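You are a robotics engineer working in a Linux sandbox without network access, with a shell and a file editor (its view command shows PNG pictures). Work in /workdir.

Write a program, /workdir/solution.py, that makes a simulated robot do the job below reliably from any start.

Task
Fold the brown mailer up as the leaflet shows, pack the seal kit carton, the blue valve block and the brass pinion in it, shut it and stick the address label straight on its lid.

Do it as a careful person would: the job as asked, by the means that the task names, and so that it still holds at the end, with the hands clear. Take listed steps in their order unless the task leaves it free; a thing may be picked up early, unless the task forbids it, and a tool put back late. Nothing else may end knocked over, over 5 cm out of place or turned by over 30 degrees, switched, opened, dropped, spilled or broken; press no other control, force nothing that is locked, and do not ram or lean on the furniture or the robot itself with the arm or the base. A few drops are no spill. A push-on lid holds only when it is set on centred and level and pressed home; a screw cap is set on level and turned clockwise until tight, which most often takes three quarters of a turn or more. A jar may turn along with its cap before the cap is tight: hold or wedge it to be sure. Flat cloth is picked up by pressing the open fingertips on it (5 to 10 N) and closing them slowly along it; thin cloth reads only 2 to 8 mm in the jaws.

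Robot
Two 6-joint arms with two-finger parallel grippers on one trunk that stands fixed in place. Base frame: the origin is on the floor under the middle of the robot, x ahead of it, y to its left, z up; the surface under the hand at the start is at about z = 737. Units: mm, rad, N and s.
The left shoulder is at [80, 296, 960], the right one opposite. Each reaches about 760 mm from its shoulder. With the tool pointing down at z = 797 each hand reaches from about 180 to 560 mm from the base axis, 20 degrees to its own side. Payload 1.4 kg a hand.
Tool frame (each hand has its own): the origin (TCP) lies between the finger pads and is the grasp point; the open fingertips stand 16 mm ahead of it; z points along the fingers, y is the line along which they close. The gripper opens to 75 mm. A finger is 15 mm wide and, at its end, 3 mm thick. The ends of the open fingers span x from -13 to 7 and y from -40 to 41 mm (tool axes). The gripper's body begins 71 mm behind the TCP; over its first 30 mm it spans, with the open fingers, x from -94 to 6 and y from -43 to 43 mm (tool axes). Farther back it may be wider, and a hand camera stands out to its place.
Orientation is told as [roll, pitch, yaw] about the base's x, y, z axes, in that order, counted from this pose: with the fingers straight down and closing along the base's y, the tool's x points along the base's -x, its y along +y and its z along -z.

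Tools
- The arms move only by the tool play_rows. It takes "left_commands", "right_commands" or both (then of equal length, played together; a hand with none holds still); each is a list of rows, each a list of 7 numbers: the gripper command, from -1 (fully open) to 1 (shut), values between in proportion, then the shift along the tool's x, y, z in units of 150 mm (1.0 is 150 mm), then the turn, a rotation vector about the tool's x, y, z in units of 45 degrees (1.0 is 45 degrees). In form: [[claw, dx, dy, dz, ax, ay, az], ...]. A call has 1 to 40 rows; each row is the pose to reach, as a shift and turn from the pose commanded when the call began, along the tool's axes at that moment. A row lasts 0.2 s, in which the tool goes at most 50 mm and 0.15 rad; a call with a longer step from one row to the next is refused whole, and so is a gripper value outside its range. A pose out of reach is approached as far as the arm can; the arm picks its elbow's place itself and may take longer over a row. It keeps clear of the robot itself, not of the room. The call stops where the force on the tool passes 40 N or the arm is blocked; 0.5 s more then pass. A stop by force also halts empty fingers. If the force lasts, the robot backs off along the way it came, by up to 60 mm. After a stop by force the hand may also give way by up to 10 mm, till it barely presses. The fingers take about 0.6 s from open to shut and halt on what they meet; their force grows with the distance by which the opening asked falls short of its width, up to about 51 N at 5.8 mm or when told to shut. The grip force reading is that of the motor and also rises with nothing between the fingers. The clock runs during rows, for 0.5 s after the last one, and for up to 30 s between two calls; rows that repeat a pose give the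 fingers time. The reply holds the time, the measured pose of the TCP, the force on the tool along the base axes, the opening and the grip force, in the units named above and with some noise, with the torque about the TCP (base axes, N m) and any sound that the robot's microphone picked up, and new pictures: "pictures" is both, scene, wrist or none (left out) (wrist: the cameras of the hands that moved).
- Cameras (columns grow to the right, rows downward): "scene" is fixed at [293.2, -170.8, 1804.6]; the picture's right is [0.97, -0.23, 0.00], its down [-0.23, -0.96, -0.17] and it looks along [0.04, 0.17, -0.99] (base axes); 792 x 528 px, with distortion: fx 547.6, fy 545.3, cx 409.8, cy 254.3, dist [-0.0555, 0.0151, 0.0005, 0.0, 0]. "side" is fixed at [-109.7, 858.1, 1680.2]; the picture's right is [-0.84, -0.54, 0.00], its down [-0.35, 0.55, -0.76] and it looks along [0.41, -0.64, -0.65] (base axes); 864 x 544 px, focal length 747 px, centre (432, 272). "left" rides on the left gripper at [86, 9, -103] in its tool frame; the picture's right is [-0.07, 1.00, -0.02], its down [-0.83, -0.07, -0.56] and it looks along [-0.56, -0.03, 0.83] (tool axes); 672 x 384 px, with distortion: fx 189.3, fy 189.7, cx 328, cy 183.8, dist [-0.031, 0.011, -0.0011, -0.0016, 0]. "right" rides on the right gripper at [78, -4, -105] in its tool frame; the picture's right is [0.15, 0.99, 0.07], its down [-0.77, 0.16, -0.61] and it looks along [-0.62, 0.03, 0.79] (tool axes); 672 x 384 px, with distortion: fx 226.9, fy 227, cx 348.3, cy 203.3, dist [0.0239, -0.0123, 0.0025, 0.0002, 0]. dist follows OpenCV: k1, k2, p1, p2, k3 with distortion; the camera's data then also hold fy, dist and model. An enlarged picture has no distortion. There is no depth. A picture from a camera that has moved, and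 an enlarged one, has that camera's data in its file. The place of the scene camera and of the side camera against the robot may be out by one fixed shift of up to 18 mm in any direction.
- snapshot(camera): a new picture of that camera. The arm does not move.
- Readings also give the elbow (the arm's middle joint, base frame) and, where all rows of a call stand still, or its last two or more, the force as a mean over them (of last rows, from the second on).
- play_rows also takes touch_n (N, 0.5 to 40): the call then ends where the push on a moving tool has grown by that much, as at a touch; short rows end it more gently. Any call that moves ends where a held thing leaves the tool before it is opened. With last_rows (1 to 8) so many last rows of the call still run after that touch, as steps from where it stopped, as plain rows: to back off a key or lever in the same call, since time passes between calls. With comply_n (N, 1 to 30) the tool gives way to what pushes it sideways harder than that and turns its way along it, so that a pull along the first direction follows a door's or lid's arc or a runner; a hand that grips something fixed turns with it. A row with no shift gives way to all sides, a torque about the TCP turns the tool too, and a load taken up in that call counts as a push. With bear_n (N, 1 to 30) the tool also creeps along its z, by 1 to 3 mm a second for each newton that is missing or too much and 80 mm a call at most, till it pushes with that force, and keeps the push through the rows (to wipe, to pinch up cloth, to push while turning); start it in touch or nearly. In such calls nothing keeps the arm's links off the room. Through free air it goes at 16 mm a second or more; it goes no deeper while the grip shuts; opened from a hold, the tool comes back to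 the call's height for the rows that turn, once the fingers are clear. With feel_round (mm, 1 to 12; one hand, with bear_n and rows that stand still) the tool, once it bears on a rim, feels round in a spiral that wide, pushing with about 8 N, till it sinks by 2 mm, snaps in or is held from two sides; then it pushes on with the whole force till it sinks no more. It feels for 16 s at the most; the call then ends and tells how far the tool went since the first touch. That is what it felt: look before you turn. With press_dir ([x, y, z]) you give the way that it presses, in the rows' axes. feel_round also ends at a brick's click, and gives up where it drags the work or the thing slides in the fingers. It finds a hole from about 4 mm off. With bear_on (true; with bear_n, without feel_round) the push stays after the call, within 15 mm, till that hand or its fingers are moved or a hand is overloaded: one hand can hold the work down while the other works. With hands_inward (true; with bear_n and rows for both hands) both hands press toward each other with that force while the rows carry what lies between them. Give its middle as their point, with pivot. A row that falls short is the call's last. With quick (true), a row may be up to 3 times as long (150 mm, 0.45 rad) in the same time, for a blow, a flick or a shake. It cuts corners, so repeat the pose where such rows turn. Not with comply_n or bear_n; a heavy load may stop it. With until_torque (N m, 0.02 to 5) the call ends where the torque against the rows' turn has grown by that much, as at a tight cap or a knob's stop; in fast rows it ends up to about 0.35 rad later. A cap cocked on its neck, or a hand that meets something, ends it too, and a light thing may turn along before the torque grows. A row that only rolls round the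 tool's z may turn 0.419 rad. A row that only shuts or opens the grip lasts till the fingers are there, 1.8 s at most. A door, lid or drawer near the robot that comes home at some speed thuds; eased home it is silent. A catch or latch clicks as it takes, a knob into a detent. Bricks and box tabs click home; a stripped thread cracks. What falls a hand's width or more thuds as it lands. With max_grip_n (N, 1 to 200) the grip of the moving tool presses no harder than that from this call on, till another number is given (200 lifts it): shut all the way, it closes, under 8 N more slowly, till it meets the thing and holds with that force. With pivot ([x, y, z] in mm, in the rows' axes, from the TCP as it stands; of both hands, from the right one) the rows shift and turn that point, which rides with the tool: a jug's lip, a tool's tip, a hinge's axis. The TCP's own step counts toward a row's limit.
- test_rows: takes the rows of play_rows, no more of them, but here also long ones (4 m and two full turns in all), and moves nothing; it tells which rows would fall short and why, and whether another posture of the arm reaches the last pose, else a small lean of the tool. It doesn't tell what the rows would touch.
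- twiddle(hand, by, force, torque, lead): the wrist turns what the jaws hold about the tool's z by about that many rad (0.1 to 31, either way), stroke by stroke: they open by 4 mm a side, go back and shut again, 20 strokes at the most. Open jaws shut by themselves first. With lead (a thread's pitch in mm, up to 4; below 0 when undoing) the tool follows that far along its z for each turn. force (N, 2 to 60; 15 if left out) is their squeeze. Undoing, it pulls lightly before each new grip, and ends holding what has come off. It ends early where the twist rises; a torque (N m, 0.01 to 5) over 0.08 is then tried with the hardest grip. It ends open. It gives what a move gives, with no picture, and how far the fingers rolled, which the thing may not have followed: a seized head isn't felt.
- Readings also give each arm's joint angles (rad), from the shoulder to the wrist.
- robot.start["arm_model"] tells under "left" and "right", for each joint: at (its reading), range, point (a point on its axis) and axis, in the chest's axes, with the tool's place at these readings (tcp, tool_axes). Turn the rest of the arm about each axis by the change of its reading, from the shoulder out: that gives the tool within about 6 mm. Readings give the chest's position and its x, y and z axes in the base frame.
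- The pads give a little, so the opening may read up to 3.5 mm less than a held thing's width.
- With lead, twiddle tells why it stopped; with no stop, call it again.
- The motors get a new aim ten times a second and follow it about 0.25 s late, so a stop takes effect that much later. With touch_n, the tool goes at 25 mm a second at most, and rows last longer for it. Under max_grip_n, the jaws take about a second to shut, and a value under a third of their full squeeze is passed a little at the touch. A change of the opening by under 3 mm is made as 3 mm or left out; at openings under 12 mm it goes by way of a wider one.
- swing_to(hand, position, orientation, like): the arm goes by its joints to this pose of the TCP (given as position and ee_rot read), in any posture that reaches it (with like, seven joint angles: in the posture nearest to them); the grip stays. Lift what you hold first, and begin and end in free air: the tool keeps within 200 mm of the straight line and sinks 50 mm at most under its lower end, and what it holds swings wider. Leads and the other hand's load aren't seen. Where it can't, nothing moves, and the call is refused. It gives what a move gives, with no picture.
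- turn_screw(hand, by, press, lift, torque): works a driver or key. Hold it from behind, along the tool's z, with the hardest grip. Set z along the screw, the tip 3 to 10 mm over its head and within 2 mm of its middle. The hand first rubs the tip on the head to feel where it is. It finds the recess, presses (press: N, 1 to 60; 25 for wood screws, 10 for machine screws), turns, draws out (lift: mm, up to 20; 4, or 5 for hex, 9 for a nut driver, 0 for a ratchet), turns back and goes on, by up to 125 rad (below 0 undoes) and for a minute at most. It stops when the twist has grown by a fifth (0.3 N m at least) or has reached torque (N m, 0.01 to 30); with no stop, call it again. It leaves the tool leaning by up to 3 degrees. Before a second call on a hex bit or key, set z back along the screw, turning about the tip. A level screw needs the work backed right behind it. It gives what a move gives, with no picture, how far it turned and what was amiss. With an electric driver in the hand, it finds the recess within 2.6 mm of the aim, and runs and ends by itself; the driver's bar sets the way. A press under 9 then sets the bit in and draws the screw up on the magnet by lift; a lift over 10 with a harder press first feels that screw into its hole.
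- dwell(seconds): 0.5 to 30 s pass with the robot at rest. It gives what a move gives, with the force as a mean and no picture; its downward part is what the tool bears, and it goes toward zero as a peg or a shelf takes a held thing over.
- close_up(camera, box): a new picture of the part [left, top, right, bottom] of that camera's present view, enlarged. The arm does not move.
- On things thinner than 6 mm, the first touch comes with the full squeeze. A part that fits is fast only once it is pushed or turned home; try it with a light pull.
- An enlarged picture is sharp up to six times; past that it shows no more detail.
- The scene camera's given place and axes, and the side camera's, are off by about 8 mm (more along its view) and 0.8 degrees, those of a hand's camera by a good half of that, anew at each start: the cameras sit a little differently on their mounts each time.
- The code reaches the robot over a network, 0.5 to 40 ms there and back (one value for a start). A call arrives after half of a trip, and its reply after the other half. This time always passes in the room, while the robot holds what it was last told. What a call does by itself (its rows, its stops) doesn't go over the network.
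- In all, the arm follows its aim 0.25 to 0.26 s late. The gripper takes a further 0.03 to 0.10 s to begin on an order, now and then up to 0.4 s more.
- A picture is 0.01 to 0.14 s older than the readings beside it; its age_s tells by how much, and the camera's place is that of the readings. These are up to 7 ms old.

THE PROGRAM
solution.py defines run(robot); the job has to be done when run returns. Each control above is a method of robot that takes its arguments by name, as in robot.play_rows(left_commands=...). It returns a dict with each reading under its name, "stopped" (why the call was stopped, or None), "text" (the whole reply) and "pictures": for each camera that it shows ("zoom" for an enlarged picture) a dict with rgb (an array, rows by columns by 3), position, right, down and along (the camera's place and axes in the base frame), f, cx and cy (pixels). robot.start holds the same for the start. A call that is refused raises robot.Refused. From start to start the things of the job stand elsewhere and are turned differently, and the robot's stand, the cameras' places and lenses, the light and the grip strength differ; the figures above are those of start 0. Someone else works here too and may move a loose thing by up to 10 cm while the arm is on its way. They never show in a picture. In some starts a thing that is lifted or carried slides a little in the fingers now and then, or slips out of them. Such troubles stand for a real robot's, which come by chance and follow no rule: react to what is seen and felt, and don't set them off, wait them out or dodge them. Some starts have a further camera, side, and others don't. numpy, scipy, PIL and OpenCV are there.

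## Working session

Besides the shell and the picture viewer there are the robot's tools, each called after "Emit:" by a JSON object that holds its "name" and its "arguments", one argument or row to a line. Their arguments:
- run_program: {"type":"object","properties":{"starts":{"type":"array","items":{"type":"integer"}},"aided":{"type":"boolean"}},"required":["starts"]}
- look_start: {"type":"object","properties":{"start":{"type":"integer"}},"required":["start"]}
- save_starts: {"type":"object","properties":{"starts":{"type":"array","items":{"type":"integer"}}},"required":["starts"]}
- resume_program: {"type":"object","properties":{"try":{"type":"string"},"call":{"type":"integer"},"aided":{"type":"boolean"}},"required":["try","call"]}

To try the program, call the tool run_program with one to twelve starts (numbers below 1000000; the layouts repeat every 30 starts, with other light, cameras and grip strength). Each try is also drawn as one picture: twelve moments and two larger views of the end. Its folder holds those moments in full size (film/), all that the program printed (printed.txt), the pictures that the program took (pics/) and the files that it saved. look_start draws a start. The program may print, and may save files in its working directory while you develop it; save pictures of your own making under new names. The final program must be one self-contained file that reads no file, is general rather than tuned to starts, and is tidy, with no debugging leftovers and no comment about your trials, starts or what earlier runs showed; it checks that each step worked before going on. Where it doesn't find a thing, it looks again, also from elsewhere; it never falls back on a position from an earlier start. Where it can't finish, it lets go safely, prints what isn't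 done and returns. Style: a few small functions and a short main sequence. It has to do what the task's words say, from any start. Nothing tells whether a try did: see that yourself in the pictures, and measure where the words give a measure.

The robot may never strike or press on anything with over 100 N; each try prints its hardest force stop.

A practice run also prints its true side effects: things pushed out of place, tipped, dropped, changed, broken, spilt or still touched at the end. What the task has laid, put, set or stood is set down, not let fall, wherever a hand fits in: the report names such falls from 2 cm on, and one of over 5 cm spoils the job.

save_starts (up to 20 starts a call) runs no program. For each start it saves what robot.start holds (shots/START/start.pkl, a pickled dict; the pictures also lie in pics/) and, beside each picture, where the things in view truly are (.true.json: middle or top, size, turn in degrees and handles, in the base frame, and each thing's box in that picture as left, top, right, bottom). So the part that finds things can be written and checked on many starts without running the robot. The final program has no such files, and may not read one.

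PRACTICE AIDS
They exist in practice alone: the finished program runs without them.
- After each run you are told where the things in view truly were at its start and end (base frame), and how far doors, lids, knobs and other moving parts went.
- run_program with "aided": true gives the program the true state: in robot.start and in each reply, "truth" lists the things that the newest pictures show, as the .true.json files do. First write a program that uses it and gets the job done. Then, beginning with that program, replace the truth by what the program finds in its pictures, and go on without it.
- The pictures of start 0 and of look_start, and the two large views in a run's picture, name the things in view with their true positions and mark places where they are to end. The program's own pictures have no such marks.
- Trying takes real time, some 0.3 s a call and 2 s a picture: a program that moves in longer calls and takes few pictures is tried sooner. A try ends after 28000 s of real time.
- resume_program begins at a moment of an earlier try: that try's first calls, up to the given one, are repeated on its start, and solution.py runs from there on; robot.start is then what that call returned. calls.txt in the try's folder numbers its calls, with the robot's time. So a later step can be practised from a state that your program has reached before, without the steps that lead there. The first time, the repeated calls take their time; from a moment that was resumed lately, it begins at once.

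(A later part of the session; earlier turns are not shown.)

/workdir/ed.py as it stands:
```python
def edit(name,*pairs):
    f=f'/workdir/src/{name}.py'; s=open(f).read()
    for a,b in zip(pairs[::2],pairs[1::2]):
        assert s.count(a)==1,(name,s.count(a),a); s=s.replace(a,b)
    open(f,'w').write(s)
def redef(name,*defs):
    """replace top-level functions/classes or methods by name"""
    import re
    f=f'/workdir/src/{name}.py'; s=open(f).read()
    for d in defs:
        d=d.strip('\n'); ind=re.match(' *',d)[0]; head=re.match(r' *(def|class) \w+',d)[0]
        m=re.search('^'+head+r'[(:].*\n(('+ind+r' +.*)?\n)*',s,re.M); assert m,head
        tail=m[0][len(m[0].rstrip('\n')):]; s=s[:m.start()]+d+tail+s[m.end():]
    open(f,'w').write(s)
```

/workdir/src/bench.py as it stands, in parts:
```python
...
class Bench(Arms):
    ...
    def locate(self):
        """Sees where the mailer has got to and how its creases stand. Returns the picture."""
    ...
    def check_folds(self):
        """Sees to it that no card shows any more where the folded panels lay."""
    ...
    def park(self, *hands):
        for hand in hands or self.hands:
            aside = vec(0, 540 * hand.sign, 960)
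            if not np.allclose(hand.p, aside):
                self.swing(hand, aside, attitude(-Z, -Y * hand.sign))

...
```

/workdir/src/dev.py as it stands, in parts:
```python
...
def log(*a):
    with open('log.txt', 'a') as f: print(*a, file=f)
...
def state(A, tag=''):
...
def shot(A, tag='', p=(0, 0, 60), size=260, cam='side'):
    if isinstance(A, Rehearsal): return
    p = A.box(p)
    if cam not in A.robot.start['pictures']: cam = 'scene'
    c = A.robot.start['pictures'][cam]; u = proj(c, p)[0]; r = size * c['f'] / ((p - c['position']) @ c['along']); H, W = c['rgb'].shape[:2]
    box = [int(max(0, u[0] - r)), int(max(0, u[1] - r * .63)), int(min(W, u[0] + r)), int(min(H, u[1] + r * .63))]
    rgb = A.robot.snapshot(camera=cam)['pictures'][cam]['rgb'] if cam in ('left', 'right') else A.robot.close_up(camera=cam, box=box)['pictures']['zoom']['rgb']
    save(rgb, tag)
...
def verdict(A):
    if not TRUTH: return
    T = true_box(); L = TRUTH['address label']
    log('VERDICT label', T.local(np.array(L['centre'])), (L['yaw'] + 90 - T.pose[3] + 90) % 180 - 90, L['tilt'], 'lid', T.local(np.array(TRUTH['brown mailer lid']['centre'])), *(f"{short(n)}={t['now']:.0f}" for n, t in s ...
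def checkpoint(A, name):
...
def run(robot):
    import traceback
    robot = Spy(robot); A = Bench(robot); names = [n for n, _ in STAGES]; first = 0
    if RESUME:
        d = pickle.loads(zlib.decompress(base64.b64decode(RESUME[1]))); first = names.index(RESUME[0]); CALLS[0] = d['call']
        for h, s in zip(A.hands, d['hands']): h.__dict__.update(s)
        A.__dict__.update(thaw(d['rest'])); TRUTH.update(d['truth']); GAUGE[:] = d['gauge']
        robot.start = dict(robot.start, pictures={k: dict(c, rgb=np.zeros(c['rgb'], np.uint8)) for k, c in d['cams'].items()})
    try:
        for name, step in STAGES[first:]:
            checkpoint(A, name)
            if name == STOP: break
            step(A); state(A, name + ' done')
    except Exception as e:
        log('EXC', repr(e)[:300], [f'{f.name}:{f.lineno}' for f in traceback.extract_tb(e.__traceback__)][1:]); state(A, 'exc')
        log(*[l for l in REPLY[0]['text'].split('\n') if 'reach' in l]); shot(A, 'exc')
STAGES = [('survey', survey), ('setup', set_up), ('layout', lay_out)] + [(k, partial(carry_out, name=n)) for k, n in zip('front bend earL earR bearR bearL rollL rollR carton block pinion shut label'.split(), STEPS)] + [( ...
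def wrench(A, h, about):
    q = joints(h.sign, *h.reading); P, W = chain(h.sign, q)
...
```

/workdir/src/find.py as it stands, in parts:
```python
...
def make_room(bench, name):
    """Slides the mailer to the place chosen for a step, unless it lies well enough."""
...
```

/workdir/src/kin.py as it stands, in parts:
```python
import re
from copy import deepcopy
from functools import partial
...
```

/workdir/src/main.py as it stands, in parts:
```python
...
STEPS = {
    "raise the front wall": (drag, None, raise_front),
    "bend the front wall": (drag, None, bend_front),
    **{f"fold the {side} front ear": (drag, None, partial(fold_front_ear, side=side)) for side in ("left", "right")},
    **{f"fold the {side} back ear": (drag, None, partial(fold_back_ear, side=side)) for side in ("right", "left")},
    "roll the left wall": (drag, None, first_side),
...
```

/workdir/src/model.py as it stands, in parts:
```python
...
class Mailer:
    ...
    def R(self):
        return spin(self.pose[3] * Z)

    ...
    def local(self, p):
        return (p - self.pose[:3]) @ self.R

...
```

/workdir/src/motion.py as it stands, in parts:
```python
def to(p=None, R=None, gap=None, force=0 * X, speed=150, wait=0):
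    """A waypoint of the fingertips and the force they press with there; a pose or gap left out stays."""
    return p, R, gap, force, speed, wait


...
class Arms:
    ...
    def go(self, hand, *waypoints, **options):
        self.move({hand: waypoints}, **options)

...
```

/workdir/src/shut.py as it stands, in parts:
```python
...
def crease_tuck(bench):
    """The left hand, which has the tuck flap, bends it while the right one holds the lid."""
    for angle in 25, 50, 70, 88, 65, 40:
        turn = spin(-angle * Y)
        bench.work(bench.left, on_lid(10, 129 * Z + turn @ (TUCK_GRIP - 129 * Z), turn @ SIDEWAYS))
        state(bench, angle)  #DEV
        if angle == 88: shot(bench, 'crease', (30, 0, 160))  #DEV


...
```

```bash
cd /workdir && python3 - <<'E'
from ed import *
edit('shut','25, 50, 70, 88, 65, 40:','25, 50, 76, 76, 55, 35:')
edit('dev',"T.local(np.array(TRUTH['brown mailer lid']['centre']))","T.local(np.array(TRUTH.get('brown mailer lid', L)['centre']))")
E
./mk; for n in 0 2; do (time python3 dry.py $n) 2>&1 | grep -v '^$\|user\|sys' & done; wait; tail -n 5 runs/068_start0/log.txt runs/068_start1/log.txt; grep -h label= runs/068_start[01]/log.txt | cut -c1-200 | grep -E '^\[(47|30|15|4|press|open|out|40|-40)\]'
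```

```text
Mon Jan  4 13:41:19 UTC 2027
plan 7 [380. 20. 737.5 -10. ] [14.2 13.4 14.2 14.4 14.2 8.8 10. ];plan 4 [400. 80. 737.5 5. ] [15.3 25.7 28.3 29.3];plan 1 [420. -40. 737.5 -5. ] [11.8];plan 1 [430. 0. 737.5 15. ] [7.5];aside block [420. 400. 737.5] 15.524110996754258;
dry: t 530 calls 382
real	0m45.472s
plan 1 [330. 40. 743.5 -20. ] [9.4];plan 1 [340. 0. 743.5 -20. ] [2.4];plan 4 [320. 0. 743.5 0. ] [7.5 7.5 7.5 7.5];plan 1 [350. 0. 743.5 -10. ] [-4.1];plan 5 [430. 0. 743.5 0. ] [12.2 34.9 46.9 33.9 10.5];plan 1 [420. 60. 743.5 20. ] [7.3];aside pinion [420. 400. 743.5] 15.524110996754258;aside carton [330. 400. 743.5] 20.32313682966294;aside block [420. 490. 743.5] 27.82409638425326;
dry: t 610 calls 445
real	0m47.813s
==> runs/068_start0/log.txt <==
  loc k37 0.97 [430.  56.  16.] err [-1.   0.4  0.8]
  stray 0
[label done] 693 l=(-0,100,166 e 1,-0,4 w0 F-0.1,0.6,2.1 N5)
== end call 448
[end done] 695 l=(-277,584,220 e -1,1,1 w0 F-0.1,0.1,1.4 N3)

==> runs/068_start1/log.txt <==
  loc k43 0.76 [432.  55.  16.] err [ 1.3 -1.   0. ]
  stray 0
[label done] 791 l=(-3,101,167 e 2,-1,3 w0 F-0.0,0.3,1.2 N4)
== end call 508
[end done] 793 l=(-280,586,218 e -1,-1,2 w0 F-0.1,-0.1,1.5 N5)
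[47] 665 r=(-4,1,134 e 0,-2,-3 w0 F2.2,0.9,-1.1 N4) label=23,-3,114,-91,39
[30] 666 r=(-19,-0,113 e 0,-1,-1 w0 F0.8,0.3,-0.3 N3) label=11,-5,98,-90,30
[15] 668 r=(-25,0,94 e -1,-2,-2 w0 F-0.4,-0.1,0.6 N1) label=9,-4,90,-91,16
[4] 669 r=(-26,-0,80 e -1,-1,-3 w0 F0.6,0.2,-0.1 N2) label=8,-4,82,-91,4
[press] 673 l=(19,8,77 e 6,-8,-2 w0 F0.5,-2.3,-9.3 N9) label=8,-4,82,-91,2
[open] 674 r=(-24,-2,81 e 1,1,4 w16 F-1.2,-0.2,0.4 N2) label=7,-4,78,-91,2
[out] 675 r=(-37,-1,82 e -1,0,3 w16 F-4.2,-1.5,2.9 N3) label=6,-4,74,-91,2
[47] 764 r=(-4,-0,136 e 0,0,-3 w0 F3.2,1.3,-1.4 N1) label=19,-0,118,-89,38
[30] 765 r=(-17,-1,118 e -1,1,-3 w0 F1.2,0.4,-0.4 N5) label=10,-3,102,-89,33
[15] 766 r=(-24,1,97 e -1,-1,-2 w0 F-0.3,0.0,0.4 N3) label=7,-2,90,-89,17
[4] 767 r=(-24,-0,81 e -3,0,-2 w0 F-2.1,-0.7,1.2 N5) label=7,-2,82,-89,3
[press] 771 l=(21,8,75 e 4,-8,-0 w0 F0.4,-2.6,-8.0 N9) label=7,-2,82,-89,1
[open] 773 r=(-23,-1,83 e -0,1,4 w16 F-2.6,-0.6,0.6 N2) label=6,-2,80,-89,2
[out] 774 r=(-37,-1,83 e -1,1,3 w16 F-3.4,-1.1,1.8 N2) label=5,-2,74,-89,2
```

```bash
cd /workdir && python3 - <<'E'
from ed import *
redef('main','''
def retreat(bench):
    """Lets go, and takes the hands back the way their fingers point; the one that holds the mailer down goes last."""
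    for hand in sorted(bench.hands, key=lambda hand: -hand.push[2]):
        hand.contact, p = 0 * X, hand.at
        if p[0] > 100:
            back = p - 50 * hand.R[:, 2] + 40 * Z
            bench.go(hand, to(p), to(gap=min(hand.width + 16, 75), wait=0.6))
            with suppress(Failed):
                bench.go(hand, to(back, speed=80), to(back + max(0, 170 - bench.box.local(back)[2]) * Z), max_grip_n=200)
    bench.park()


def carry_out(bench, name):
    _, get, action = STEPS[name]
    for tries_left in 2, 1, 0:
        folds = deepcopy(bench.box.fold)
        try:
            make_room(bench, name)
            if get:
                get(bench)
            action(bench)
            bench.check_folds()
            break
        except (Failed, bench.robot.Refused):
            failure(bench, 'RETRY')  #DEV
            if not tries_left:
                raise
            retreat(bench)
            bench.box.fold = folds
            bench.locate()
    del bench.plan[name]
''')
edit('kin','from copy import','from contextlib import suppress\nfrom copy import')
edit('dev','''        log('EXC', repr(e)[:300], [f'{f.name}:{f.lineno}' for f in traceback.extract_tb(e.__traceback__)][1:]); state(A, 'exc')
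        log(*[l for l in REPLY[0]['text'].split('\\n') if 'reach' in l]); shot(A, 'exc')
''','''        failure(A, 'EXC')
def failure(A, tag):
    import traceback, sys
    e = sys.exc_info()[1]
    log(tag, f'call {CALLS[0]} s{NPIC[0] + 1:02d}', repr(e)[:200], *[f'{f.name}:{f.lineno}' for f in traceback.extract_tb(e.__traceback__) if f.name not in ('run', 'carry_out', 'go', 'move', 'play', 'note', 'expect', 'work')], *[l[-120:] for l in REPLY[0]['text'].split('\\n') if 'reach' in l])
    shot(A, tag); state(A, 'exc')
''')
E
cat > sm <<'E'
#!/bin/bash
# sm RUNPREFIX : summary
cd /workdir; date; for d in $(ls -d runs/$1* | sort -V); do echo "# $d: $(grep '^== ' $d/log.txt | tail -n 1), drags $(( $(grep -c '^\[drag' $d/log.txt) / 2 )), lifts $(grep -c '^\[lift' $d/log.txt), presses $(grep -c '^\[sq' $d/log.txt)"; grep -E '^(RETRY|EXC|VERDICT|NOTE)' $d/log.txt | sed 's/  */ /g' | cut -c1-${2:-260}; done
E
chmod +x sm; ./mk
```

```text
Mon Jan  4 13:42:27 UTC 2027Traceback (most recent call last):
  File "<stdin>", line 2, in <module>
  File "/workdir/ed.py", line 12, in redef
    m=re.search('^'+head+r'[(:].*\n(('+ind+r' +.*)?\n)*',s,re.M); assert m,head
                                                                         ^
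AssertionError: def retreat
```

Emit:
{"name": "run_program", "arguments": {
  "starts": [2,3,4,5,6,7,8,9,10,16,18,24],
  "aided": true
}}

```text
start 2: the program ran to its end; ended at 357 s after 232 calls; force stops 0; side effects: sp box is still touched; picture: runs/070_start2/film.png
truly, at the start (base frame, mm): brown mailer middle [339.0, 9.0, 745.0], turned -102.0 degrees; seal kit carton middle [327.0, 343.0, 751.0], turned 134.0 degrees; brown mailer inside top [343.0, 8.0, 746.0], turned -102.0 degrees; blue valve block middle [507.0, 269.0, 752.0], turned -164.0 degrees; brass pinion middle [207.0, 251.0, 752.0], turned 103.0 degrees; address label middle [367.0, -453.0, 818.0], turned -61.0 degrees; brown mailer right outer wall middle [310.0, -133.0, 745.0], turned to -0.0 degrees (shut 90.0, open 0.0); brown mailer right wall top middle [302.0, -172.0, 745.0], turned to 0.0 degrees (shut 90.0, open 0.0); brown mailer right front ear middle [212.0, -103.0, 745.0], turned to -0.0 degrees (shut 90.0, open 0.0); brown mailer right back ear middle [411.0, -144.0, 745.0], turned to 0.0 degrees (shut 90.0, open 0.0); brown mailer front wall middle [238.0, 30.0, 745.0], turned to 0.0 degrees (shut 90.0, open 0.0); brown mailer right inner wall middle [294.0, -210.0, 745.0], turned to 0.0 degrees (shut 90.0, open 0.0); brown mailer back wall middle [440.0, -12.0, 745.0], turned to -0.0 degrees (shut 90.0, open 0.0); brown mailer right lid wing middle [515.0, -154.0, 745.0], turned to 0.0 degrees (shut 90.0, open 0.0); brown mailer lid middle [539.0, -32.0, 745.0], turned to -0.0 degrees (shut 90.0, open 0.0); brown mailer left outer wall middle [368.0, 151.0, 745.0], turned to 0.0 degrees (shut 90.0, open 0.0)
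truly, at the end (base frame, mm): brown mailer middle [331.0, -55.0, 745.0], turned -119.0 degrees; seal kit carton middle [313.0, 407.0, 751.0], turned -160.0 degrees; brown mailer inside top [334.0, -57.0, 746.0], turned -119.0 degrees; blue valve block middle [507.0, 269.0, 752.0], turned -164.0 degrees; brass pinion middle [400.0, 407.0, 752.0], turned 91.0 degrees; address label middle [367.0, -453.0, 818.0], turned -61.0 degrees; brown mailer front wall middle [241.0, -5.0, 750.0], turned to 8.1 degrees (shut 90.0, open 0.0); brown mailer back wall middle [421.0, -105.0, 745.0], turned to -0.0 degrees (shut 90.0, open 0.0); brown mailer left front ear middle [308.0, 112.0, 754.0], turned to 8.3 degrees (shut 90.0, open 0.0); brown mailer right outer wall middle [260.0, -182.0, 745.0], turned to 0.0 degrees (shut 90.0, open 0.0); brown mailer right back ear middle [354.0, -222.0, 745.0], turned to 0.0 degrees (shut 90.0, open 0.0); brown mailer left outer wall middle [401.0, 72.0, 745.0], turned to 0.0 degrees (shut 90.0, open 0.0); brown mailer left back ear middle [485.0, 14.0, 745.0], turned to 0.0 degrees (shut 90.0, open 0.0); brown mailer right front ear middle [177.0, -124.0, 750.0], turned to 0.0 degrees (shut 90.0, open 0.0); brown mailer right wall top middle [241.0, -217.0, 745.0], turned to 0.2 degrees (shut 90.0, open 0.0); brown mailer lid middle [509.0, -154.0, 745.0], turned to -0.0 degrees (shut 90.0, open 0.0)
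truly, parts that move: brown mailer right outer wall turns from 90 (shut) to 0 (open) degrees: -0 at the start, -0 to -0 on the way, 0 at the end; brown mailer right wall top turns from 90 (shut) to 0 (open) degrees: 0 at the start, 0 to 0.2 on the way, 0.2 at the end; brown mailer right front ear turns from 90 (shut) to 0 (open) degrees: -0 at the start, -0 to -0 on the way, 0 at the end; brown mailer right back ear turns from 90 (shut) to 0 (open) degrees: 0 at the start, 0 to 0 on the way, 0 at the end; brown mailer front wall turns from 90 (shut) to 0 (open) degrees: 0 at the start, 0 to 28.4 on the way, 8.1 at the end; brown mailer right inner wall turns from 90 (shut) to 0 (open) degrees: 0 at the start, 0 to 0 on the way, 0 at the end; brown mailer back wall turns from 90 (shut) to 0 (open) degrees: -0 at the start, -0 to -0 on the way, -0 at the end; brown mailer right lid wing turns from 90 (shut) to 0 (open) degrees: 0 at the start, 0 to 0 on the way, 0 at the end

start 3: the program ran to its end; ended at 241 s after 156 calls; force stops 1, the hardest at 57 N; side effects: sp box front is still touched; picture: runs/070_start3/film.png
truly, at the start (base frame, mm): brown mailer middle [394.0, -4.0, 733.0], turned -103.0 degrees; seal kit carton middle [384.0, 300.0, 739.0], turned 130.0 degrees; brown mailer inside top [398.0, -4.0, 734.0], turned -103.0 degrees; blue valve block middle [489.0, 300.0, 739.0], turned -113.0 degrees; brass pinion middle [561.0, 246.0, 740.0], turned -145.0 degrees; address label middle [455.0, -440.0, 806.0], turned -91.0 degrees; brown mailer right front ear middle [265.0, -112.0, 733.0], turned to -0.0 degrees (shut 90.0, open 0.0); brown mailer front wall middle [294.0, 19.0, 733.0], turned to 0.0 degrees (shut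 90.0, open 0.0); brown mailer right outer wall middle [362.0, -145.0, 733.0], turned to -0.0 degrees (shut 90.0, open 0.0); brown mailer right wall top middle [353.0, -184.0, 733.0], turned to 0.0 degrees (shut 90.0, open 0.0); brown mailer right inner wall middle [344.0, -222.0, 733.0], turned to 0.0 degrees (shut 90.0, open 0.0); brown mailer right back ear middle [463.0, -158.0, 733.0], turned to 0.0 degrees (shut 90.0, open 0.0); brown mailer left front ear middle [325.0, 151.0, 733.0], turned to -0.0 degrees (shut 90.0, open 0.0); brown mailer back wall middle [495.0, -27.0, 733.0], turned to -0.0 degrees (shut 90.0, open 0.0); brown mailer left outer wall middle [427.0, 138.0, 733.0], turned to 0.0 degrees (shut 90.0, open 0.0); brown mailer left wall top middle [436.0, 177.0, 733.0], turned to 0.0 degrees (shut 90.0, open 0.0)
truly, at the end (base frame, mm): brown mailer middle [398.0, -6.0, 733.0], turned -104.0 degrees; seal kit carton middle [425.0, 405.0, 739.0], turned -162.0 degrees; brown mailer inside top [402.0, -7.0, 734.0], turned -104.0 degrees; blue valve block middle [418.0, 491.0, 739.0], turned -151.0 degrees; brass pinion middle [509.0, 400.0, 740.0], turned -172.0 degrees; address label middle [455.0, -440.0, 806.0], turned -91.0 degrees; brown mailer right front ear middle [293.0, -118.0, 767.0], turned to -8.3 degrees (shut 90.0, open 0.0); brown mailer left front ear middle [385.0, 107.0, 771.0], turned to 87.6 degrees (shut 90.0, open 0.0); brown mailer front wall middle [330.0, 12.0, 769.0], turned to 83.4 degrees (shut 90.0, open 0.0); brown mailer right outer wall middle [363.0, -146.0, 733.0], turned to 0.0 degrees (shut 90.0, open 0.0); brown mailer right wall top middle [353.0, -185.0, 733.0], turned to -0.0 degrees (shut 90.0, open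 0.0); brown mailer left outer wall middle [434.0, 135.0, 733.0], turned to 0.0 degrees (shut 90.0, open 0.0); brown mailer right inner wall middle [343.0, -223.0, 733.0], turned to -0.0 degrees (shut 90.0, open 0.0); brown mailer left wall top middle [444.0, 173.0, 733.0], turned to 1.1 degrees (shut 90.0, open 0.0); brown mailer left inner wall middle [454.0, 211.0, 734.0], turned to -0.0 degrees (shut 90.0, open 0.0); brown mailer left back ear middle [530.0, 100.0, 733.0], turned to 0.0 degrees (shut 90.0, open 0.0)
truly, parts that move: brown mailer right front ear turns from 90 (shut) to 0 (open) degrees: -0 at the start, -28.7 to -0 on the way, -8.3 at the end; brown mailer front wall turns from 90 (shut) to 0 (open) degrees: 0 at the start, 0 to 148 on the way, 83.4 at the end; brown mailer right outer wall turns from 90 (shut) to 0 (open) degrees: -0 at the start, -0 to 0.5 on the way, 0 at the end; brown mailer right wall top turns from 90 (shut) to 0 (open) degrees: 0 at the start, 0 to 0 on the way, -0 at the end; brown mailer right inner wall turns from 90 (shut) to 0 (open) degrees: 0 at the start, 0 to 0 on the way, -0 at the end; brown mailer right back ear turns from 90 (shut) to 0 (open) degrees: 0 at the start, 0 to 0.6 on the way, 0.6 at the end; brown mailer left front ear turns from 90 (shut) to 0 (open) degrees: -0 at the start, -28.9 to 156.4 on the way, 87.6 at the end; brown mailer back wall turns from 90 (shut) to 0 (open) degrees: -0 at the start, -0 to -0 on the way, -0 at the end

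start 4: the program ran to its end; ended at 609 s after 388 calls; force stops 0; side effects: none; picture: runs/070_start4/film.png
truly, at the start (base frame, mm): brown mailer middle [427.0, -113.0, 750.0], turned -112.0 degrees; seal kit carton middle [512.0, 262.0, 757.0], turned 62.0 degrees; brown mailer inside top [430.0, -114.0, 751.0], turned -112.0 degrees; blue valve block middle [604.0, 243.0, 756.0], turned -136.0 degrees; brass pinion middle [399.0, 267.0, 757.0], turned 166.0 degrees; address label middle [542.0, -454.0, 823.0], turned -140.0 degrees; brown mailer right inner wall middle [341.0, -320.0, 750.0], turned to 0.0 degrees (shut 90.0, open 0.0); brown mailer right wall top middle [356.0, -283.0, 750.0], turned to 0.0 degrees (shut 90.0, open 0.0); brown mailer right outer wall middle [371.0, -246.0, 750.0], turned to -0.0 degrees (shut 90.0, open 0.0); brown mailer right front ear middle [281.0, -198.0, 750.0], turned to -0.0 degrees (shut 90.0, open 0.0); brown mailer right back ear middle [469.0, -276.0, 750.0], turned to 0.0 degrees (shut 90.0, open 0.0); label feeder middle [565.0, -481.0, 786.0], turned -140.0 degrees; brown mailer right lid wing middle [569.0, -306.0, 750.0], turned to 0.0 degrees (shut 90.0, open 0.0); brown mailer front wall middle [332.0, -73.0, 750.0], turned to 0.0 degrees (shut 90.0, open 0.0)
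truly, at the end (base frame, mm): brown mailer middle [433.0, -1.0, 750.0], turned -75.0 degrees; seal kit carton middle [448.0, -41.0, 760.0], turned 15.0 degrees; brown mailer inside top [436.0, 0.0, 751.0], turned -75.0 degrees; blue valve block middle [419.0, 50.0, 759.0], turned -166.0 degrees; brass pinion middle [432.0, 7.0, 760.0], turned 86.0 degrees; address label middle [542.0, -454.0, 823.0], turned -140.0 degrees
truly, parts that move: brown mailer right inner wall turns from 90 (shut) to 0 (open) degrees: 0 at the start, -0.9 to 107.2 on the way, 99 at the end; brown mailer right wall top turns from 90 (shut) to 0 (open) degrees: 0 at the start, -1.4 to 99.3 on the way, 80.4 at the end; brown mailer right outer wall turns from 90 (shut) to 0 (open) degrees: -0 at the start, -6.5 to 90.2 on the way, 89.7 at the end; brown mailer right front ear turns from 90 (shut) to 0 (open) degrees: -0 at the start, -27.4 to 159.5 on the way, 89.6 at the end; brown mailer right back ear turns from 90 (shut) to 0 (open) degrees: 0 at the start, 0 to 150.5 on the way, 89.6 at the end; brown mailer right lid wing turns from 90 (shut) to 0 (open) degrees: 0 at the start, 0 to 172 on the way, 103.1 at the end; brown mailer front wall turns from 90 (shut) to 0 (open) degrees: 0 at the start, 0 to 147.2 on the way, 89.3 at the end; brown mailer left inner wall turns from 90 (shut) to 0 (open) degrees: 0 at the start, -1 to 110.5 on the way, 100.4 at the end

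start 5: the program ran to its end; ended at 828 s after 546 calls; force stops 0; side effects: none; picture: runs/070_start5/film.png
truly, at the start (base frame, mm): brown mailer middle [429.0, -20.0, 751.0], turned -115.0 degrees; seal kit carton middle [594.0, 392.0, 758.0], turned 84.0 degrees; brown mailer inside top [432.0, -22.0, 752.0], turned -115.0 degrees; blue valve block middle [403.0, 329.0, 757.0], turned -179.0 degrees; brass pinion middle [459.0, 436.0, 758.0], turned 16.0 degrees; address label middle [471.0, -389.0, 824.0], turned -78.0 degrees; label feeder middle [505.0, -381.0, 787.0], turned -78.0 degrees; brown mailer right inner wall middle [335.0, -224.0, 751.0], turned to 0.0 degrees (shut 90.0, open 0.0); brown mailer right wall top middle [351.0, -188.0, 751.0], turned to 0.0 degrees (shut 90.0, open 0.0); brown mailer right outer wall middle [368.0, -152.0, 751.0], turned to 0.0 degrees (shut 90.0, open 0.0); brown mailer right back ear middle [465.0, -186.0, 751.0], turned to 0.0 degrees (shut 90.0, open 0.0); brown mailer right front ear middle [280.0, -101.0, 751.0], turned to -0.0 degrees (shut 90.0, open 0.0); brown mailer right lid wing middle [563.0, -219.0, 751.0], turned to 0.0 degrees (shut 90.0, open 0.0)
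truly, at the end (base frame, mm): brown mailer middle [428.0, 44.0, 751.0], turned -85.0 degrees; seal kit carton middle [464.0, 375.0, 758.0], turned 85.0 degrees; brown mailer inside top [431.0, 44.0, 752.0], turned -85.0 degrees; blue valve block middle [403.0, 329.0, 757.0], turned -179.0 degrees; brass pinion middle [459.0, 436.0, 758.0], turned 16.0 degrees; address label middle [471.0, -389.0, 824.0], turned -78.0 degrees
truly, parts that move: brown mailer right inner wall turns from 90 (shut) to 0 (open) degrees: 0 at the start, -0.8 to 104.6 on the way, 98.8 at the end; brown mailer right wall top turns from 90 (shut) to 0 (open) degrees: 0 at the start, -1.3 to 99.2 on the way, 80.5 at the end; brown mailer right outer wall turns from 90 (shut) to 0 (open) degrees: 0 at the start, -6.2 to 90.3 on the way, 89.7 at the end; brown mailer right back ear turns from 90 (shut) to 0 (open) degrees: 0 at the start, 0 to 148.5 on the way, 89.6 at the end; brown mailer right front ear turns from 90 (shut) to 0 (open) degrees: -0 at the start, -27.4 to 157.3 on the way, 89.6 at the end; brown mailer right lid wing turns from 90 (shut) to 0 (open) degrees: 0 at the start, 0 to 0.5 on the way, 0.5 at the end; brown mailer left front ear turns from 90 (shut) to 0 (open) degrees: -0 at the start, -27.9 to 155.2 on the way, 89.6 at the end; brown mailer left wall top turns from 90 (shut) to 0 (open) degrees: 0 at the start, -1.5 to 79.6 on the way, 77.5 at the end

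start 6: the program ran to its end; ended at 109 s after 77 calls; force stops 0; side effects: none; picture: runs/070_start6/film.png
truly, at the start (base frame, mm): brown mailer middle [317.0, 80.0, 739.0], turned -114.0 degrees; seal kit carton middle [449.0, 458.0, 746.0], turned 51.0 degrees; brown mailer inside top [321.0, 78.0, 741.0], turned -114.0 degrees; blue valve block middle [573.0, 240.0, 746.0], turned 172.0 degrees; brass pinion middle [368.0, 377.0, 746.0], turned -91.0 degrees; address label middle [247.0, -403.0, 813.0], turned -108.0 degrees; brown mailer right outer wall middle [258.0, -52.0, 739.0], turned to -0.0 degrees (shut 90.0, open 0.0); brown mailer right wall top middle [241.0, -89.0, 739.0], turned to 0.0 degrees (shut 90.0, open 0.0); brown mailer right inner wall middle [225.0, -124.0, 739.0], turned to 0.0 degrees (shut 90.0, open 0.0); brown mailer right back ear middle [354.0, -85.0, 739.0], turned to 0.0 degrees (shut 90.0, open 0.0); brown mailer right front ear middle [169.0, -1.0, 739.0], turned to -0.0 degrees (shut 90.0, open 0.0); brown mailer back wall middle [411.0, 38.0, 739.0], turned to -0.0 degrees (shut 90.0, open 0.0); brown mailer front wall middle [224.0, 122.0, 739.0], turned to 0.0 degrees (shut 90.0, open 0.0); brown mailer right lid wing middle [453.0, -118.0, 739.0], turned to 0.0 degrees (shut 90.0, open 0.0); brown mailer lid middle [504.0, -4.0, 739.0], turned to -0.0 degrees (shut 90.0, open 0.0); brown mailer left outer wall middle [377.0, 212.0, 739.0], turned to 0.0 degrees (shut 90.0, open 0.0)
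truly, at the end (base frame, mm): brown mailer middle [317.0, 80.0, 739.0], turned -114.0 degrees; seal kit carton middle [449.0, 458.0, 746.0], turned 51.0 degrees; brown mailer inside top [321.0, 78.0, 741.0], turned -114.0 degrees; blue valve block middle [573.0, 240.0, 746.0], turned 172.0 degrees; brass pinion middle [368.0, 377.0, 746.0], turned -91.0 degrees; address label middle [247.0, -403.0, 813.0], turned -108.0 degrees; brown mailer left inner wall middle [409.0, 284.0, 739.0], turned to 0.0 degrees (shut 90.0, open 0.0); brown mailer left wall top middle [393.0, 248.0, 739.0], turned to 0.0 degrees (shut 90.0, open 0.0); brown mailer left outer wall middle [377.0, 212.0, 739.0], turned to 0.0 degrees (shut 90.0, open 0.0); brown mailer left back ear middle [465.0, 161.0, 739.0], turned to 0.0 degrees (shut 90.0, open 0.0); brown mailer left front ear middle [280.0, 245.0, 739.0], turned to -0.0 degrees (shut 90.0, open 0.0); brown mailer left lid wing middle [555.0, 109.0, 739.0], turned to 0.0 degrees (shut 90.0, open 0.0); brown mailer back wall middle [411.0, 38.0, 739.0], turned to -0.0 degrees (shut 90.0, open 0.0); brown mailer front wall middle [224.0, 122.0, 739.0], turned to 0.0 degrees (shut 90.0, open 0.0); label feeder middle [280.0, -413.0, 775.0], turned -108.0 degrees; brown mailer lid middle [504.0, -4.0, 739.0], turned to -0.0 degrees (shut 90.0, open 0.0)
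truly, parts that move: brown mailer right outer wall turns from 90 (shut) to 0 (open) degrees: -0 at the start, -0 to -0 on the way, -0 at the end; brown mailer right wall top turns from 90 (shut) to 0 (open) degrees: 0 at the start, 0 to 0 on the way, 0 at the end; brown mailer right inner wall turns from 90 (shut) to 0 (open) degrees: 0 at the start, 0 to 0 on the way, 0 at the end; brown mailer right back ear turns from 90 (shut) to 0 (open) degrees: 0 at the start, 0 to 0 on the way, 0 at the end; brown mailer right front ear turns from 90 (shut) to 0 (open) degrees: -0 at the start, -0 to -0 on the way, -0 at the end; brown mailer back wall turns from 90 (shut) to 0 (open) degrees: -0 at the start, -0 to -0 on the way, -0 at the end; brown mailer front wall turns from 90 (shut) to 0 (open) degrees: 0 at the start, 0 to 0 on the way, 0 at the end; brown mailer right lid wing turns from 90 (shut) to 0 (open) degrees: 0 at the start, 0 to 0 on the way, 0 at the end

start 7: the program ran to its end; ended at 319 s after 199 calls; force stops 0; side effects: sp box right back ear is still touched; picture: runs/070_start7/film.png
truly, at the start (base frame, mm): brown mailer middle [370.0, -35.0, 734.0], turned -100.0 degrees; seal kit carton middle [682.0, 190.0, 741.0], turned -86.0 degrees; brown mailer inside top [374.0, -36.0, 736.0], turned -100.0 degrees; blue valve block middle [361.0, 331.0, 740.0], turned 4.0 degrees; brass pinion middle [291.0, 307.0, 741.0], turned 102.0 degrees; address label middle [365.0, -475.0, 808.0], turned -114.0 degrees; brown mailer left wall top middle [402.0, 147.0, 734.0], turned to 0.0 degrees (shut 90.0, open 0.0); brown mailer left inner wall middle [409.0, 185.0, 734.0], turned to 0.0 degrees (shut 90.0, open 0.0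); brown mailer left outer wall middle [395.0, 107.0, 734.0], turned to 0.0 degrees (shut 90.0, open 0.0); brown mailer left front ear middle [293.0, 115.0, 734.0], turned to -0.0 degrees (shut 90.0, open 0.0); brown mailer front wall middle [269.0, -18.0, 734.0], turned to 0.0 degrees (shut 90.0, open 0.0); brown mailer right front ear middle [246.0, -151.0, 734.0], turned to -0.0 degrees (shut 90.0, open 0.0); brown mailer left back ear middle [493.0, 80.0, 734.0], turned to 0.0 degrees (shut 90.0, open 0.0); brown mailer right outer wall middle [345.0, -178.0, 734.0], turned to -0.0 degrees (shut 90.0, open 0.0); brown mailer right wall top middle [338.0, -217.0, 734.0], turned to 0.0 degrees (shut 90.0, open 0.0); brown mailer right inner wall middle [331.0, -256.0, 734.0], turned to 0.0 degrees (shut 90.0, open 0.0)
truly, at the end (base frame, mm): brown mailer middle [356.0, -34.0, 736.0], turned -102.0 degrees; seal kit carton middle [558.0, 216.0, 741.0], turned -87.0 degrees; brown mailer inside top [360.0, -35.0, 738.0], turned -102.0 degrees; blue valve block middle [361.0, 331.0, 740.0], turned 4.0 degrees; brass pinion middle [291.0, 307.0, 741.0], turned 102.0 degrees; address label middle [365.0, -475.0, 808.0], turned -114.0 degrees; brown mailer right back ear middle [370.0, -146.0, 770.0], turned to 87.3 degrees (shut 90.0, open 0.0); brown mailer right front ear middle [294.0, -130.0, 773.0], turned to 87.0 degrees (shut 90.0, open 0.0); brown mailer right outer wall middle [326.0, -176.0, 734.0], turned to 1.0 degrees (shut 90.0, open 0.0); brown mailer right wall top middle [318.0, -215.0, 734.0], turned to 0.1 degrees (shut 90.0, open 0.0); brown mailer right lid wing middle [396.0, -172.0, 873.0], turned to 0.5 degrees (shut 90.0, open 0.0); brown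 mailer back wall middle [421.0, -48.0, 773.0], turned to 89.4 degrees (shut 90.0, open 0.0); brown mailer right inner wall middle [310.0, -253.0, 735.0], turned to -0.0 degrees (shut 90.0, open 0.0); brown mailer front wall middle [286.0, -20.0, 772.0], turned to 83.3 degrees (shut 90.0, open 0.0); brown mailer lid middle [422.0, -50.0, 874.0], turned to 0.0 degrees (shut 90.0, open 0.0); brown mailer left lid wing middle [447.0, 72.0, 877.0], turned to 0.0 degrees (shut 90.0, open 0.0)
truly, parts that move: brown mailer left wall top turns from 90 (shut) to 0 (open) degrees: 0 at the start, 0 to 1.4 on the way, 1 at the end; brown mailer left inner wall turns from 90 (shut) to 0 (open) degrees: 0 at the start, 0 to 0 on the way, -0 at the end; brown mailer left outer wall turns from 90 (shut) to 0 (open) degrees: 0 at the start, -1.8 to 0 on the way, 0 at the end; brown mailer left front ear turns from 90 (shut) to 0 (open) degrees: -0 at the start, -29.9 to 156.9 on the way, 87.8 at the end; brown mailer front wall turns from 90 (shut) to 0 (open) degrees: 0 at the start, 0 to 148 on the way, 83.3 at the end; brown mailer right front ear turns from 90 (shut) to 0 (open) degrees: -0 at the start, -29.6 to 155.4 on the way, 87 at the end; brown mailer left back ear turns from 90 (shut) to 0 (open) degrees: 0 at the start, 0 to 152 on the way, 87.4 at the end; brown mailer right outer wall turns from 90 (shut) to 0 (open) degrees: -0 at the start, -0 to 1 on the way, 1 at the end

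start 8: the program ran to its end; ended at 293 s after 196 calls; force stops 0; side effects: sp box right side is still touched; picture: runs/070_start8/film.png
truly, at the start (base frame, mm): brown mailer middle [347.0, 216.0, 741.0], turned -86.0 degrees; seal kit carton middle [601.0, 447.0, 747.0], turned 86.0 degrees; brown mailer inside top [351.0, 216.0, 742.0], turned -86.0 degrees; blue valve block middle [457.0, 568.0, 747.0], turned -110.0 degrees; brass pinion middle [258.0, 573.0, 747.0], turned 55.0 degrees; address label middle [633.0, -50.0, 814.0], turned -107.0 degrees; brown mailer right front ear middle [255.0, 73.0, 741.0], turned to -0.0 degrees (shut 90.0, open 0.0); brown mailer right outer wall middle [357.0, 71.0, 741.0], turned to -0.0 degrees (shut 90.0, open 0.0); brown mailer right wall top middle [360.0, 31.0, 741.0], turned to 0.0 degrees (shut 90.0, open 0.0); brown mailer right inner wall middle [363.0, -8.0, 741.0], turned to 0.0 degrees (shut 90.0, open 0.0); brown mailer front wall middle [244.0, 208.0, 741.0], turned to 0.0 degrees (shut 90.0, open 0.0); brown mailer left front ear middle [235.0, 343.0, 741.0], turned to -0.0 degrees (shut 90.0, open 0.0); brown mailer left outer wall middle [336.0, 360.0, 741.0], turned to 0.0 degrees (shut 90.0, open 0.0); brown mailer left wall top middle [333.0, 400.0, 741.0], turned to 0.0 degrees (shut 90.0, open 0.0); brown mailer right back ear middle [458.0, 88.0, 741.0], turned to 0.0 degrees (shut 90.0, open 0.0); brown mailer left inner wall middle [330.0, 439.0, 741.0], turned to 0.0 degrees (shut 90.0, open 0.0)
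truly, at the end (base frame, mm): brown mailer middle [386.0, 203.0, 741.0], turned -89.0 degrees; seal kit carton middle [619.0, 456.0, 747.0], turned 110.0 degrees; brown mailer inside top [390.0, 203.0, 742.0], turned -89.0 degrees; blue valve block middle [457.0, 568.0, 747.0], turned -110.0 degrees; brass pinion middle [258.0, 573.0, 747.0], turned 55.0 degrees; address label middle [633.0, -50.0, 814.0], turned -107.0 degrees; brown mailer right outer wall middle [389.0, 58.0, 741.0], turned to 0.0 degrees (shut 90.0, open 0.0); brown mailer right back ear middle [490.0, 70.0, 741.0], turned to 0.0 degrees (shut 90.0, open 0.0); brown mailer right wall top middle [390.0, 18.0, 741.0], turned to -0.0 degrees (shut 90.0, open 0.0); brown mailer front wall middle [283.0, 201.0, 741.0], turned to 0.0 degrees (shut 90.0, open 0.0); brown mailer left front ear middle [282.0, 336.0, 741.0], turned to -0.0 degrees (shut 90.0, open 0.0); brown mailer right inner wall middle [391.0, -21.0, 741.0], turned to 0.1 degrees (shut 90.0, open 0.0); brown mailer back wall middle [489.0, 205.0, 741.0], turned to 0.0 degrees (shut 90.0, open 0.0); brown mailer left outer wall middle [383.0, 348.0, 741.0], turned to -0.0 degrees (shut 90.0, open 0.0); brown mailer right front ear middle [287.0, 66.0, 741.0], turned to 0.1 degrees (shut 90.0, open 0.0); brown mailer left wall top middle [382.0, 388.0, 741.0], turned to 0.0 degrees (shut 90.0, open 0.0)
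truly, parts that move: brown mailer right front ear turns from 90 (shut) to 0 (open) degrees: -0 at the start, -0 to 0.1 on the way, 0.1 at the end; brown mailer right outer wall turns from 90 (shut) to 0 (open) degrees: -0 at the start, -0 to -0 on the way, 0 at the end; brown mailer right wall top turns from 90 (shut) to 0 (open) degrees: 0 at the start, -0.1 to 0 on the way, -0 at the end; brown mailer right inner wall turns from 90 (shut) to 0 (open) degrees: 0 at the start, 0 to 0.1 on the way, 0.1 at the end; brown mailer front wall turns from 90 (shut) to 0 (open) degrees: 0 at the start, 0 to 0 on the way, 0 at the end; brown mailer left front ear turns from 90 (shut) to 0 (open) degrees: -0 at the start, -0 to -0 on the way, -0 at the end; brown mailer left outer wall turns from 90 (shut) to 0 (open) degrees: 0 at the start, 0 to 0 on the way, -0 at the end; brown mailer left wall top turns from 90 (shut) to 0 (open) degrees: 0 at the start, 0 to 0.1 on the way, 0 at the end

start 9: the program ran to its end; ended at 197 s after 133 calls; force stops 0; side effects: sp box is still touched; picture: runs/070_start9/film.png
truly, at the start (base frame, mm): brown mailer middle [391.0, 168.0, 736.0], turned -84.0 degrees; seal kit carton middle [582.0, 532.0, 742.0], turned 62.0 degrees; brown mailer inside top [395.0, 168.0, 737.0], turned -84.0 degrees; blue valve block middle [465.0, 682.0, 742.0], turned -157.0 degrees; brass pinion middle [289.0, 579.0, 742.0], turned 176.0 degrees; address label middle [687.0, -192.0, 809.0], turned -45.0 degrees; brown mailer right front ear middle [304.0, 23.0, 736.0], turned to -0.0 degrees (shut 90.0, open 0.0); brown mailer front wall middle [289.0, 157.0, 736.0], turned to 0.0 degrees (shut 90.0, open 0.0);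 brown mailer right outer wall middle [406.0, 24.0, 736.0], turned to -0.0 degrees (shut 90.0, open 0.0); brown mailer right wall top middle [410.0, -16.0, 736.0], turned to 0.0 degrees (shut 90.0, open 0.0); brown mailer right inner wall middle [414.0, -55.0, 736.0], turned to 0.0 degrees (shut 90.0, open 0.0); brown mailer right back ear middle [506.0, 44.0, 736.0], turned to 0.0 degrees (shut 90.0, open 0.0); brown mailer left front ear middle [276.0, 292.0, 736.0], turned to -0.0 degrees (shut 90.0, open 0.0); brown mailer back wall middle [494.0, 179.0, 736.0], turned to -0.0 degrees (shut 90.0, open 0.0); brown mailer left inner wall middle [368.0, 391.0, 736.0], turned to 0.0 degrees (shut 90.0, open 0.0); brown mailer left outer wall middle [376.0, 312.0, 736.0], turned to 0.0 degrees (shut 90.0, open 0.0)
truly, at the end (base frame, mm): brown mailer middle [429.0, 143.0, 736.0], turned -90.0 degrees; seal kit carton middle [582.0, 532.0, 742.0], turned 62.0 degrees; brown mailer inside top [433.0, 143.0, 737.0], turned -90.0 degrees; blue valve block middle [465.0, 682.0, 742.0], turned -157.0 degrees; brass pinion middle [289.0, 579.0, 742.0], turned 176.0 degrees; address label middle [687.0, -192.0, 809.0], turned -45.0 degrees; brown mailer back wall middle [532.0, 142.0, 736.0], turned to 0.0 degrees (shut 90.0, open 0.0); brown mailer front wall middle [360.0, 144.0, 772.0], turned to 85.0 degrees (shut 90.0, open 0.0); brown mailer right outer wall middle [428.0, -2.0, 736.0], turned to -0.0 degrees (shut 90.0, open 0.0); brown mailer right back ear middle [530.0, 7.0, 736.0], turned to 0.6 degrees (shut 90.0, open 0.0); brown mailer left outer wall middle [431.0, 288.0, 736.0], turned to -0.0 degrees (shut 90.0, open 0.0); brown mailer right front ear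 middle [352.0, 9.0, 770.0], turned to -13.3 degrees (shut 90.0, open 0.0); brown mailer left back ear middle [532.0, 277.0, 736.0], turned to 0.0 degrees (shut 90.0, open 0.0); brown mailer left front ear middle [356.0, 278.0, 770.0], turned to -9.6 degrees (shut 90.0, open 0.0); brown mailer right wall top middle [428.0, -42.0, 736.0], turned to 0.2 degrees (shut 90.0, open 0.0); brown mailer lid middle [634.0, 141.0, 736.0], turned to 0.0 degrees (shut 90.0, open 0.0)
truly, parts that move: brown mailer right front ear turns from 90 (shut) to 0 (open) degrees: -0 at the start, -31.3 to -0 on the way, -13.3 at the end; brown mailer front wall turns from 90 (shut) to 0 (open) degrees: 0 at the start, 0 to 148.4 on the way, 85 at the end; brown mailer right outer wall turns from 90 (shut) to 0 (open) degrees: -0 at the start, -0 to 0.5 on the way, -0 at the end; brown mailer right wall top turns from 90 (shut) to 0 (open) degrees: 0 at the start, 0 to 0.2 on the way, 0.2 at the end; brown mailer right inner wall turns from 90 (shut) to 0 (open) degrees: 0 at the start, 0 to 0 on the way, -0 at the end; brown mailer right back ear turns from 90 (shut) to 0 (open) degrees: 0 at the start, 0 to 0.7 on the way, 0.6 at the end; brown mailer left front ear turns from 90 (shut) to 0 (open) degrees: -0 at the start, -31.6 to 43 on the way, -9.6 at the end; brown mailer back wall turns from 90 (shut) to 0 (open) degrees: -0 at the start, -0 to -0 on the way, 0 at the end

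start 10: the program ran to its end; ended at 208 s after 135 calls; force stops 1, the hardest at 40 N; side effects: sp box is still touched; sp box front is still touched; picture: runs/070_start10/film.png
truly, at the start (base frame, mm): brown mailer middle [453.0, -72.0, 740.0], turned -48.0 degrees; seal kit carton middle [427.0, 340.0, 747.0], turned -157.0 degrees; brown mailer inside top [456.0, -69.0, 742.0], turned -48.0 degrees; blue valve block middle [569.0, 304.0, 747.0], turned 10.0 degrees; brass pinion middle [317.0, 202.0, 747.0], turned 152.0 degrees; address label middle [619.0, -384.0, 814.0], turned -73.0 degrees; brown mailer left front ear middle [288.0, -38.0, 740.0], turned to -0.0 degrees (shut 90.0, open 0.0); brown mailer front wall middle [377.0, -140.0, 740.0], turned to 0.0 degrees (shut 90.0, open 0.0); brown mailer left inner wall middle [304.0, 96.0, 740.0], turned to 0.0 degrees (shut 90.0, open 0.0); brown mailer left outer wall middle [357.0, 37.0, 740.0], turned to 0.0 degrees (shut 90.0, open 0.0); brown mailer left wall top middle [330.0, 66.0, 740.0], turned to 0.0 degrees (shut 90.0, open 0.0); brown mailer left back ear middle [439.0, 97.0, 740.0], turned to 0.0 degrees (shut 90.0, open 0.0); brown mailer left lid wing middle [524.0, 158.0, 740.0], turned to 0.0 degrees (shut 90.0, open 0.0); brown mailer right front ear middle [467.0, -240.0, 740.0], turned to -0.0 degrees (shut 90.0, open 0.0); brown mailer back wall middle [530.0, -3.0, 740.0], turned to -0.0 degrees (shut 90.0, open 0.0); brown mailer right outer wall middle [550.0, -180.0, 740.0], turned to -0.0 degrees (shut 90.0, open 0.0)
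truly, at the end (base frame, mm): brown mailer middle [470.0, 53.0, 741.0], turned -91.0 degrees; seal kit carton middle [327.0, 454.0, 747.0], turned -149.0 degrees; brown mailer inside top [474.0, 53.0, 742.0], turned -91.0 degrees; blue valve block middle [570.0, 304.0, 747.0], turned 10.0 degrees; brass pinion middle [446.0, 503.0, 747.0], turned 119.0 degrees; address label middle [619.0, -384.0, 814.0], turned -73.0 degrees; brown mailer front wall middle [398.0, 54.0, 777.0], turned to 80.7 degrees (shut 90.0, open 0.0); brown mailer left front ear middle [404.0, 188.0, 776.0], turned to 8.1 degrees (shut 90.0, open 0.0); brown mailer back wall middle [573.0, 51.0, 741.0], turned to 0.1 degrees (shut 90.0, open 0.0); brown mailer left outer wall middle [472.0, 198.0, 741.0], turned to 0.0 degrees (shut 90.0, open 0.0); brown mailer right outer wall middle [468.0, -92.0, 741.0], turned to -0.0 degrees (shut 90.0, open 0.0); brown mailer right front ear middle [396.0, -82.0, 775.0], turned to 0.0 degrees (shut 90.0, open 0.0); brown mailer left wall top middle [473.0, 237.0, 741.0], turned to 0.9 degrees (shut 90.0, open 0.0); brown mailer right back ear middle [570.0, -84.0, 741.0], turned to 0.6 degrees (shut 90.0, open 0.0); brown mailer right wall top middle [468.0, -132.0, 741.0], turned to 0.1 degrees (shut 90.0, open 0.0); brown mailer left back ear middle [574.0, 186.0, 741.0], turned to 0.0 degrees (shut 90.0, open 0.0)
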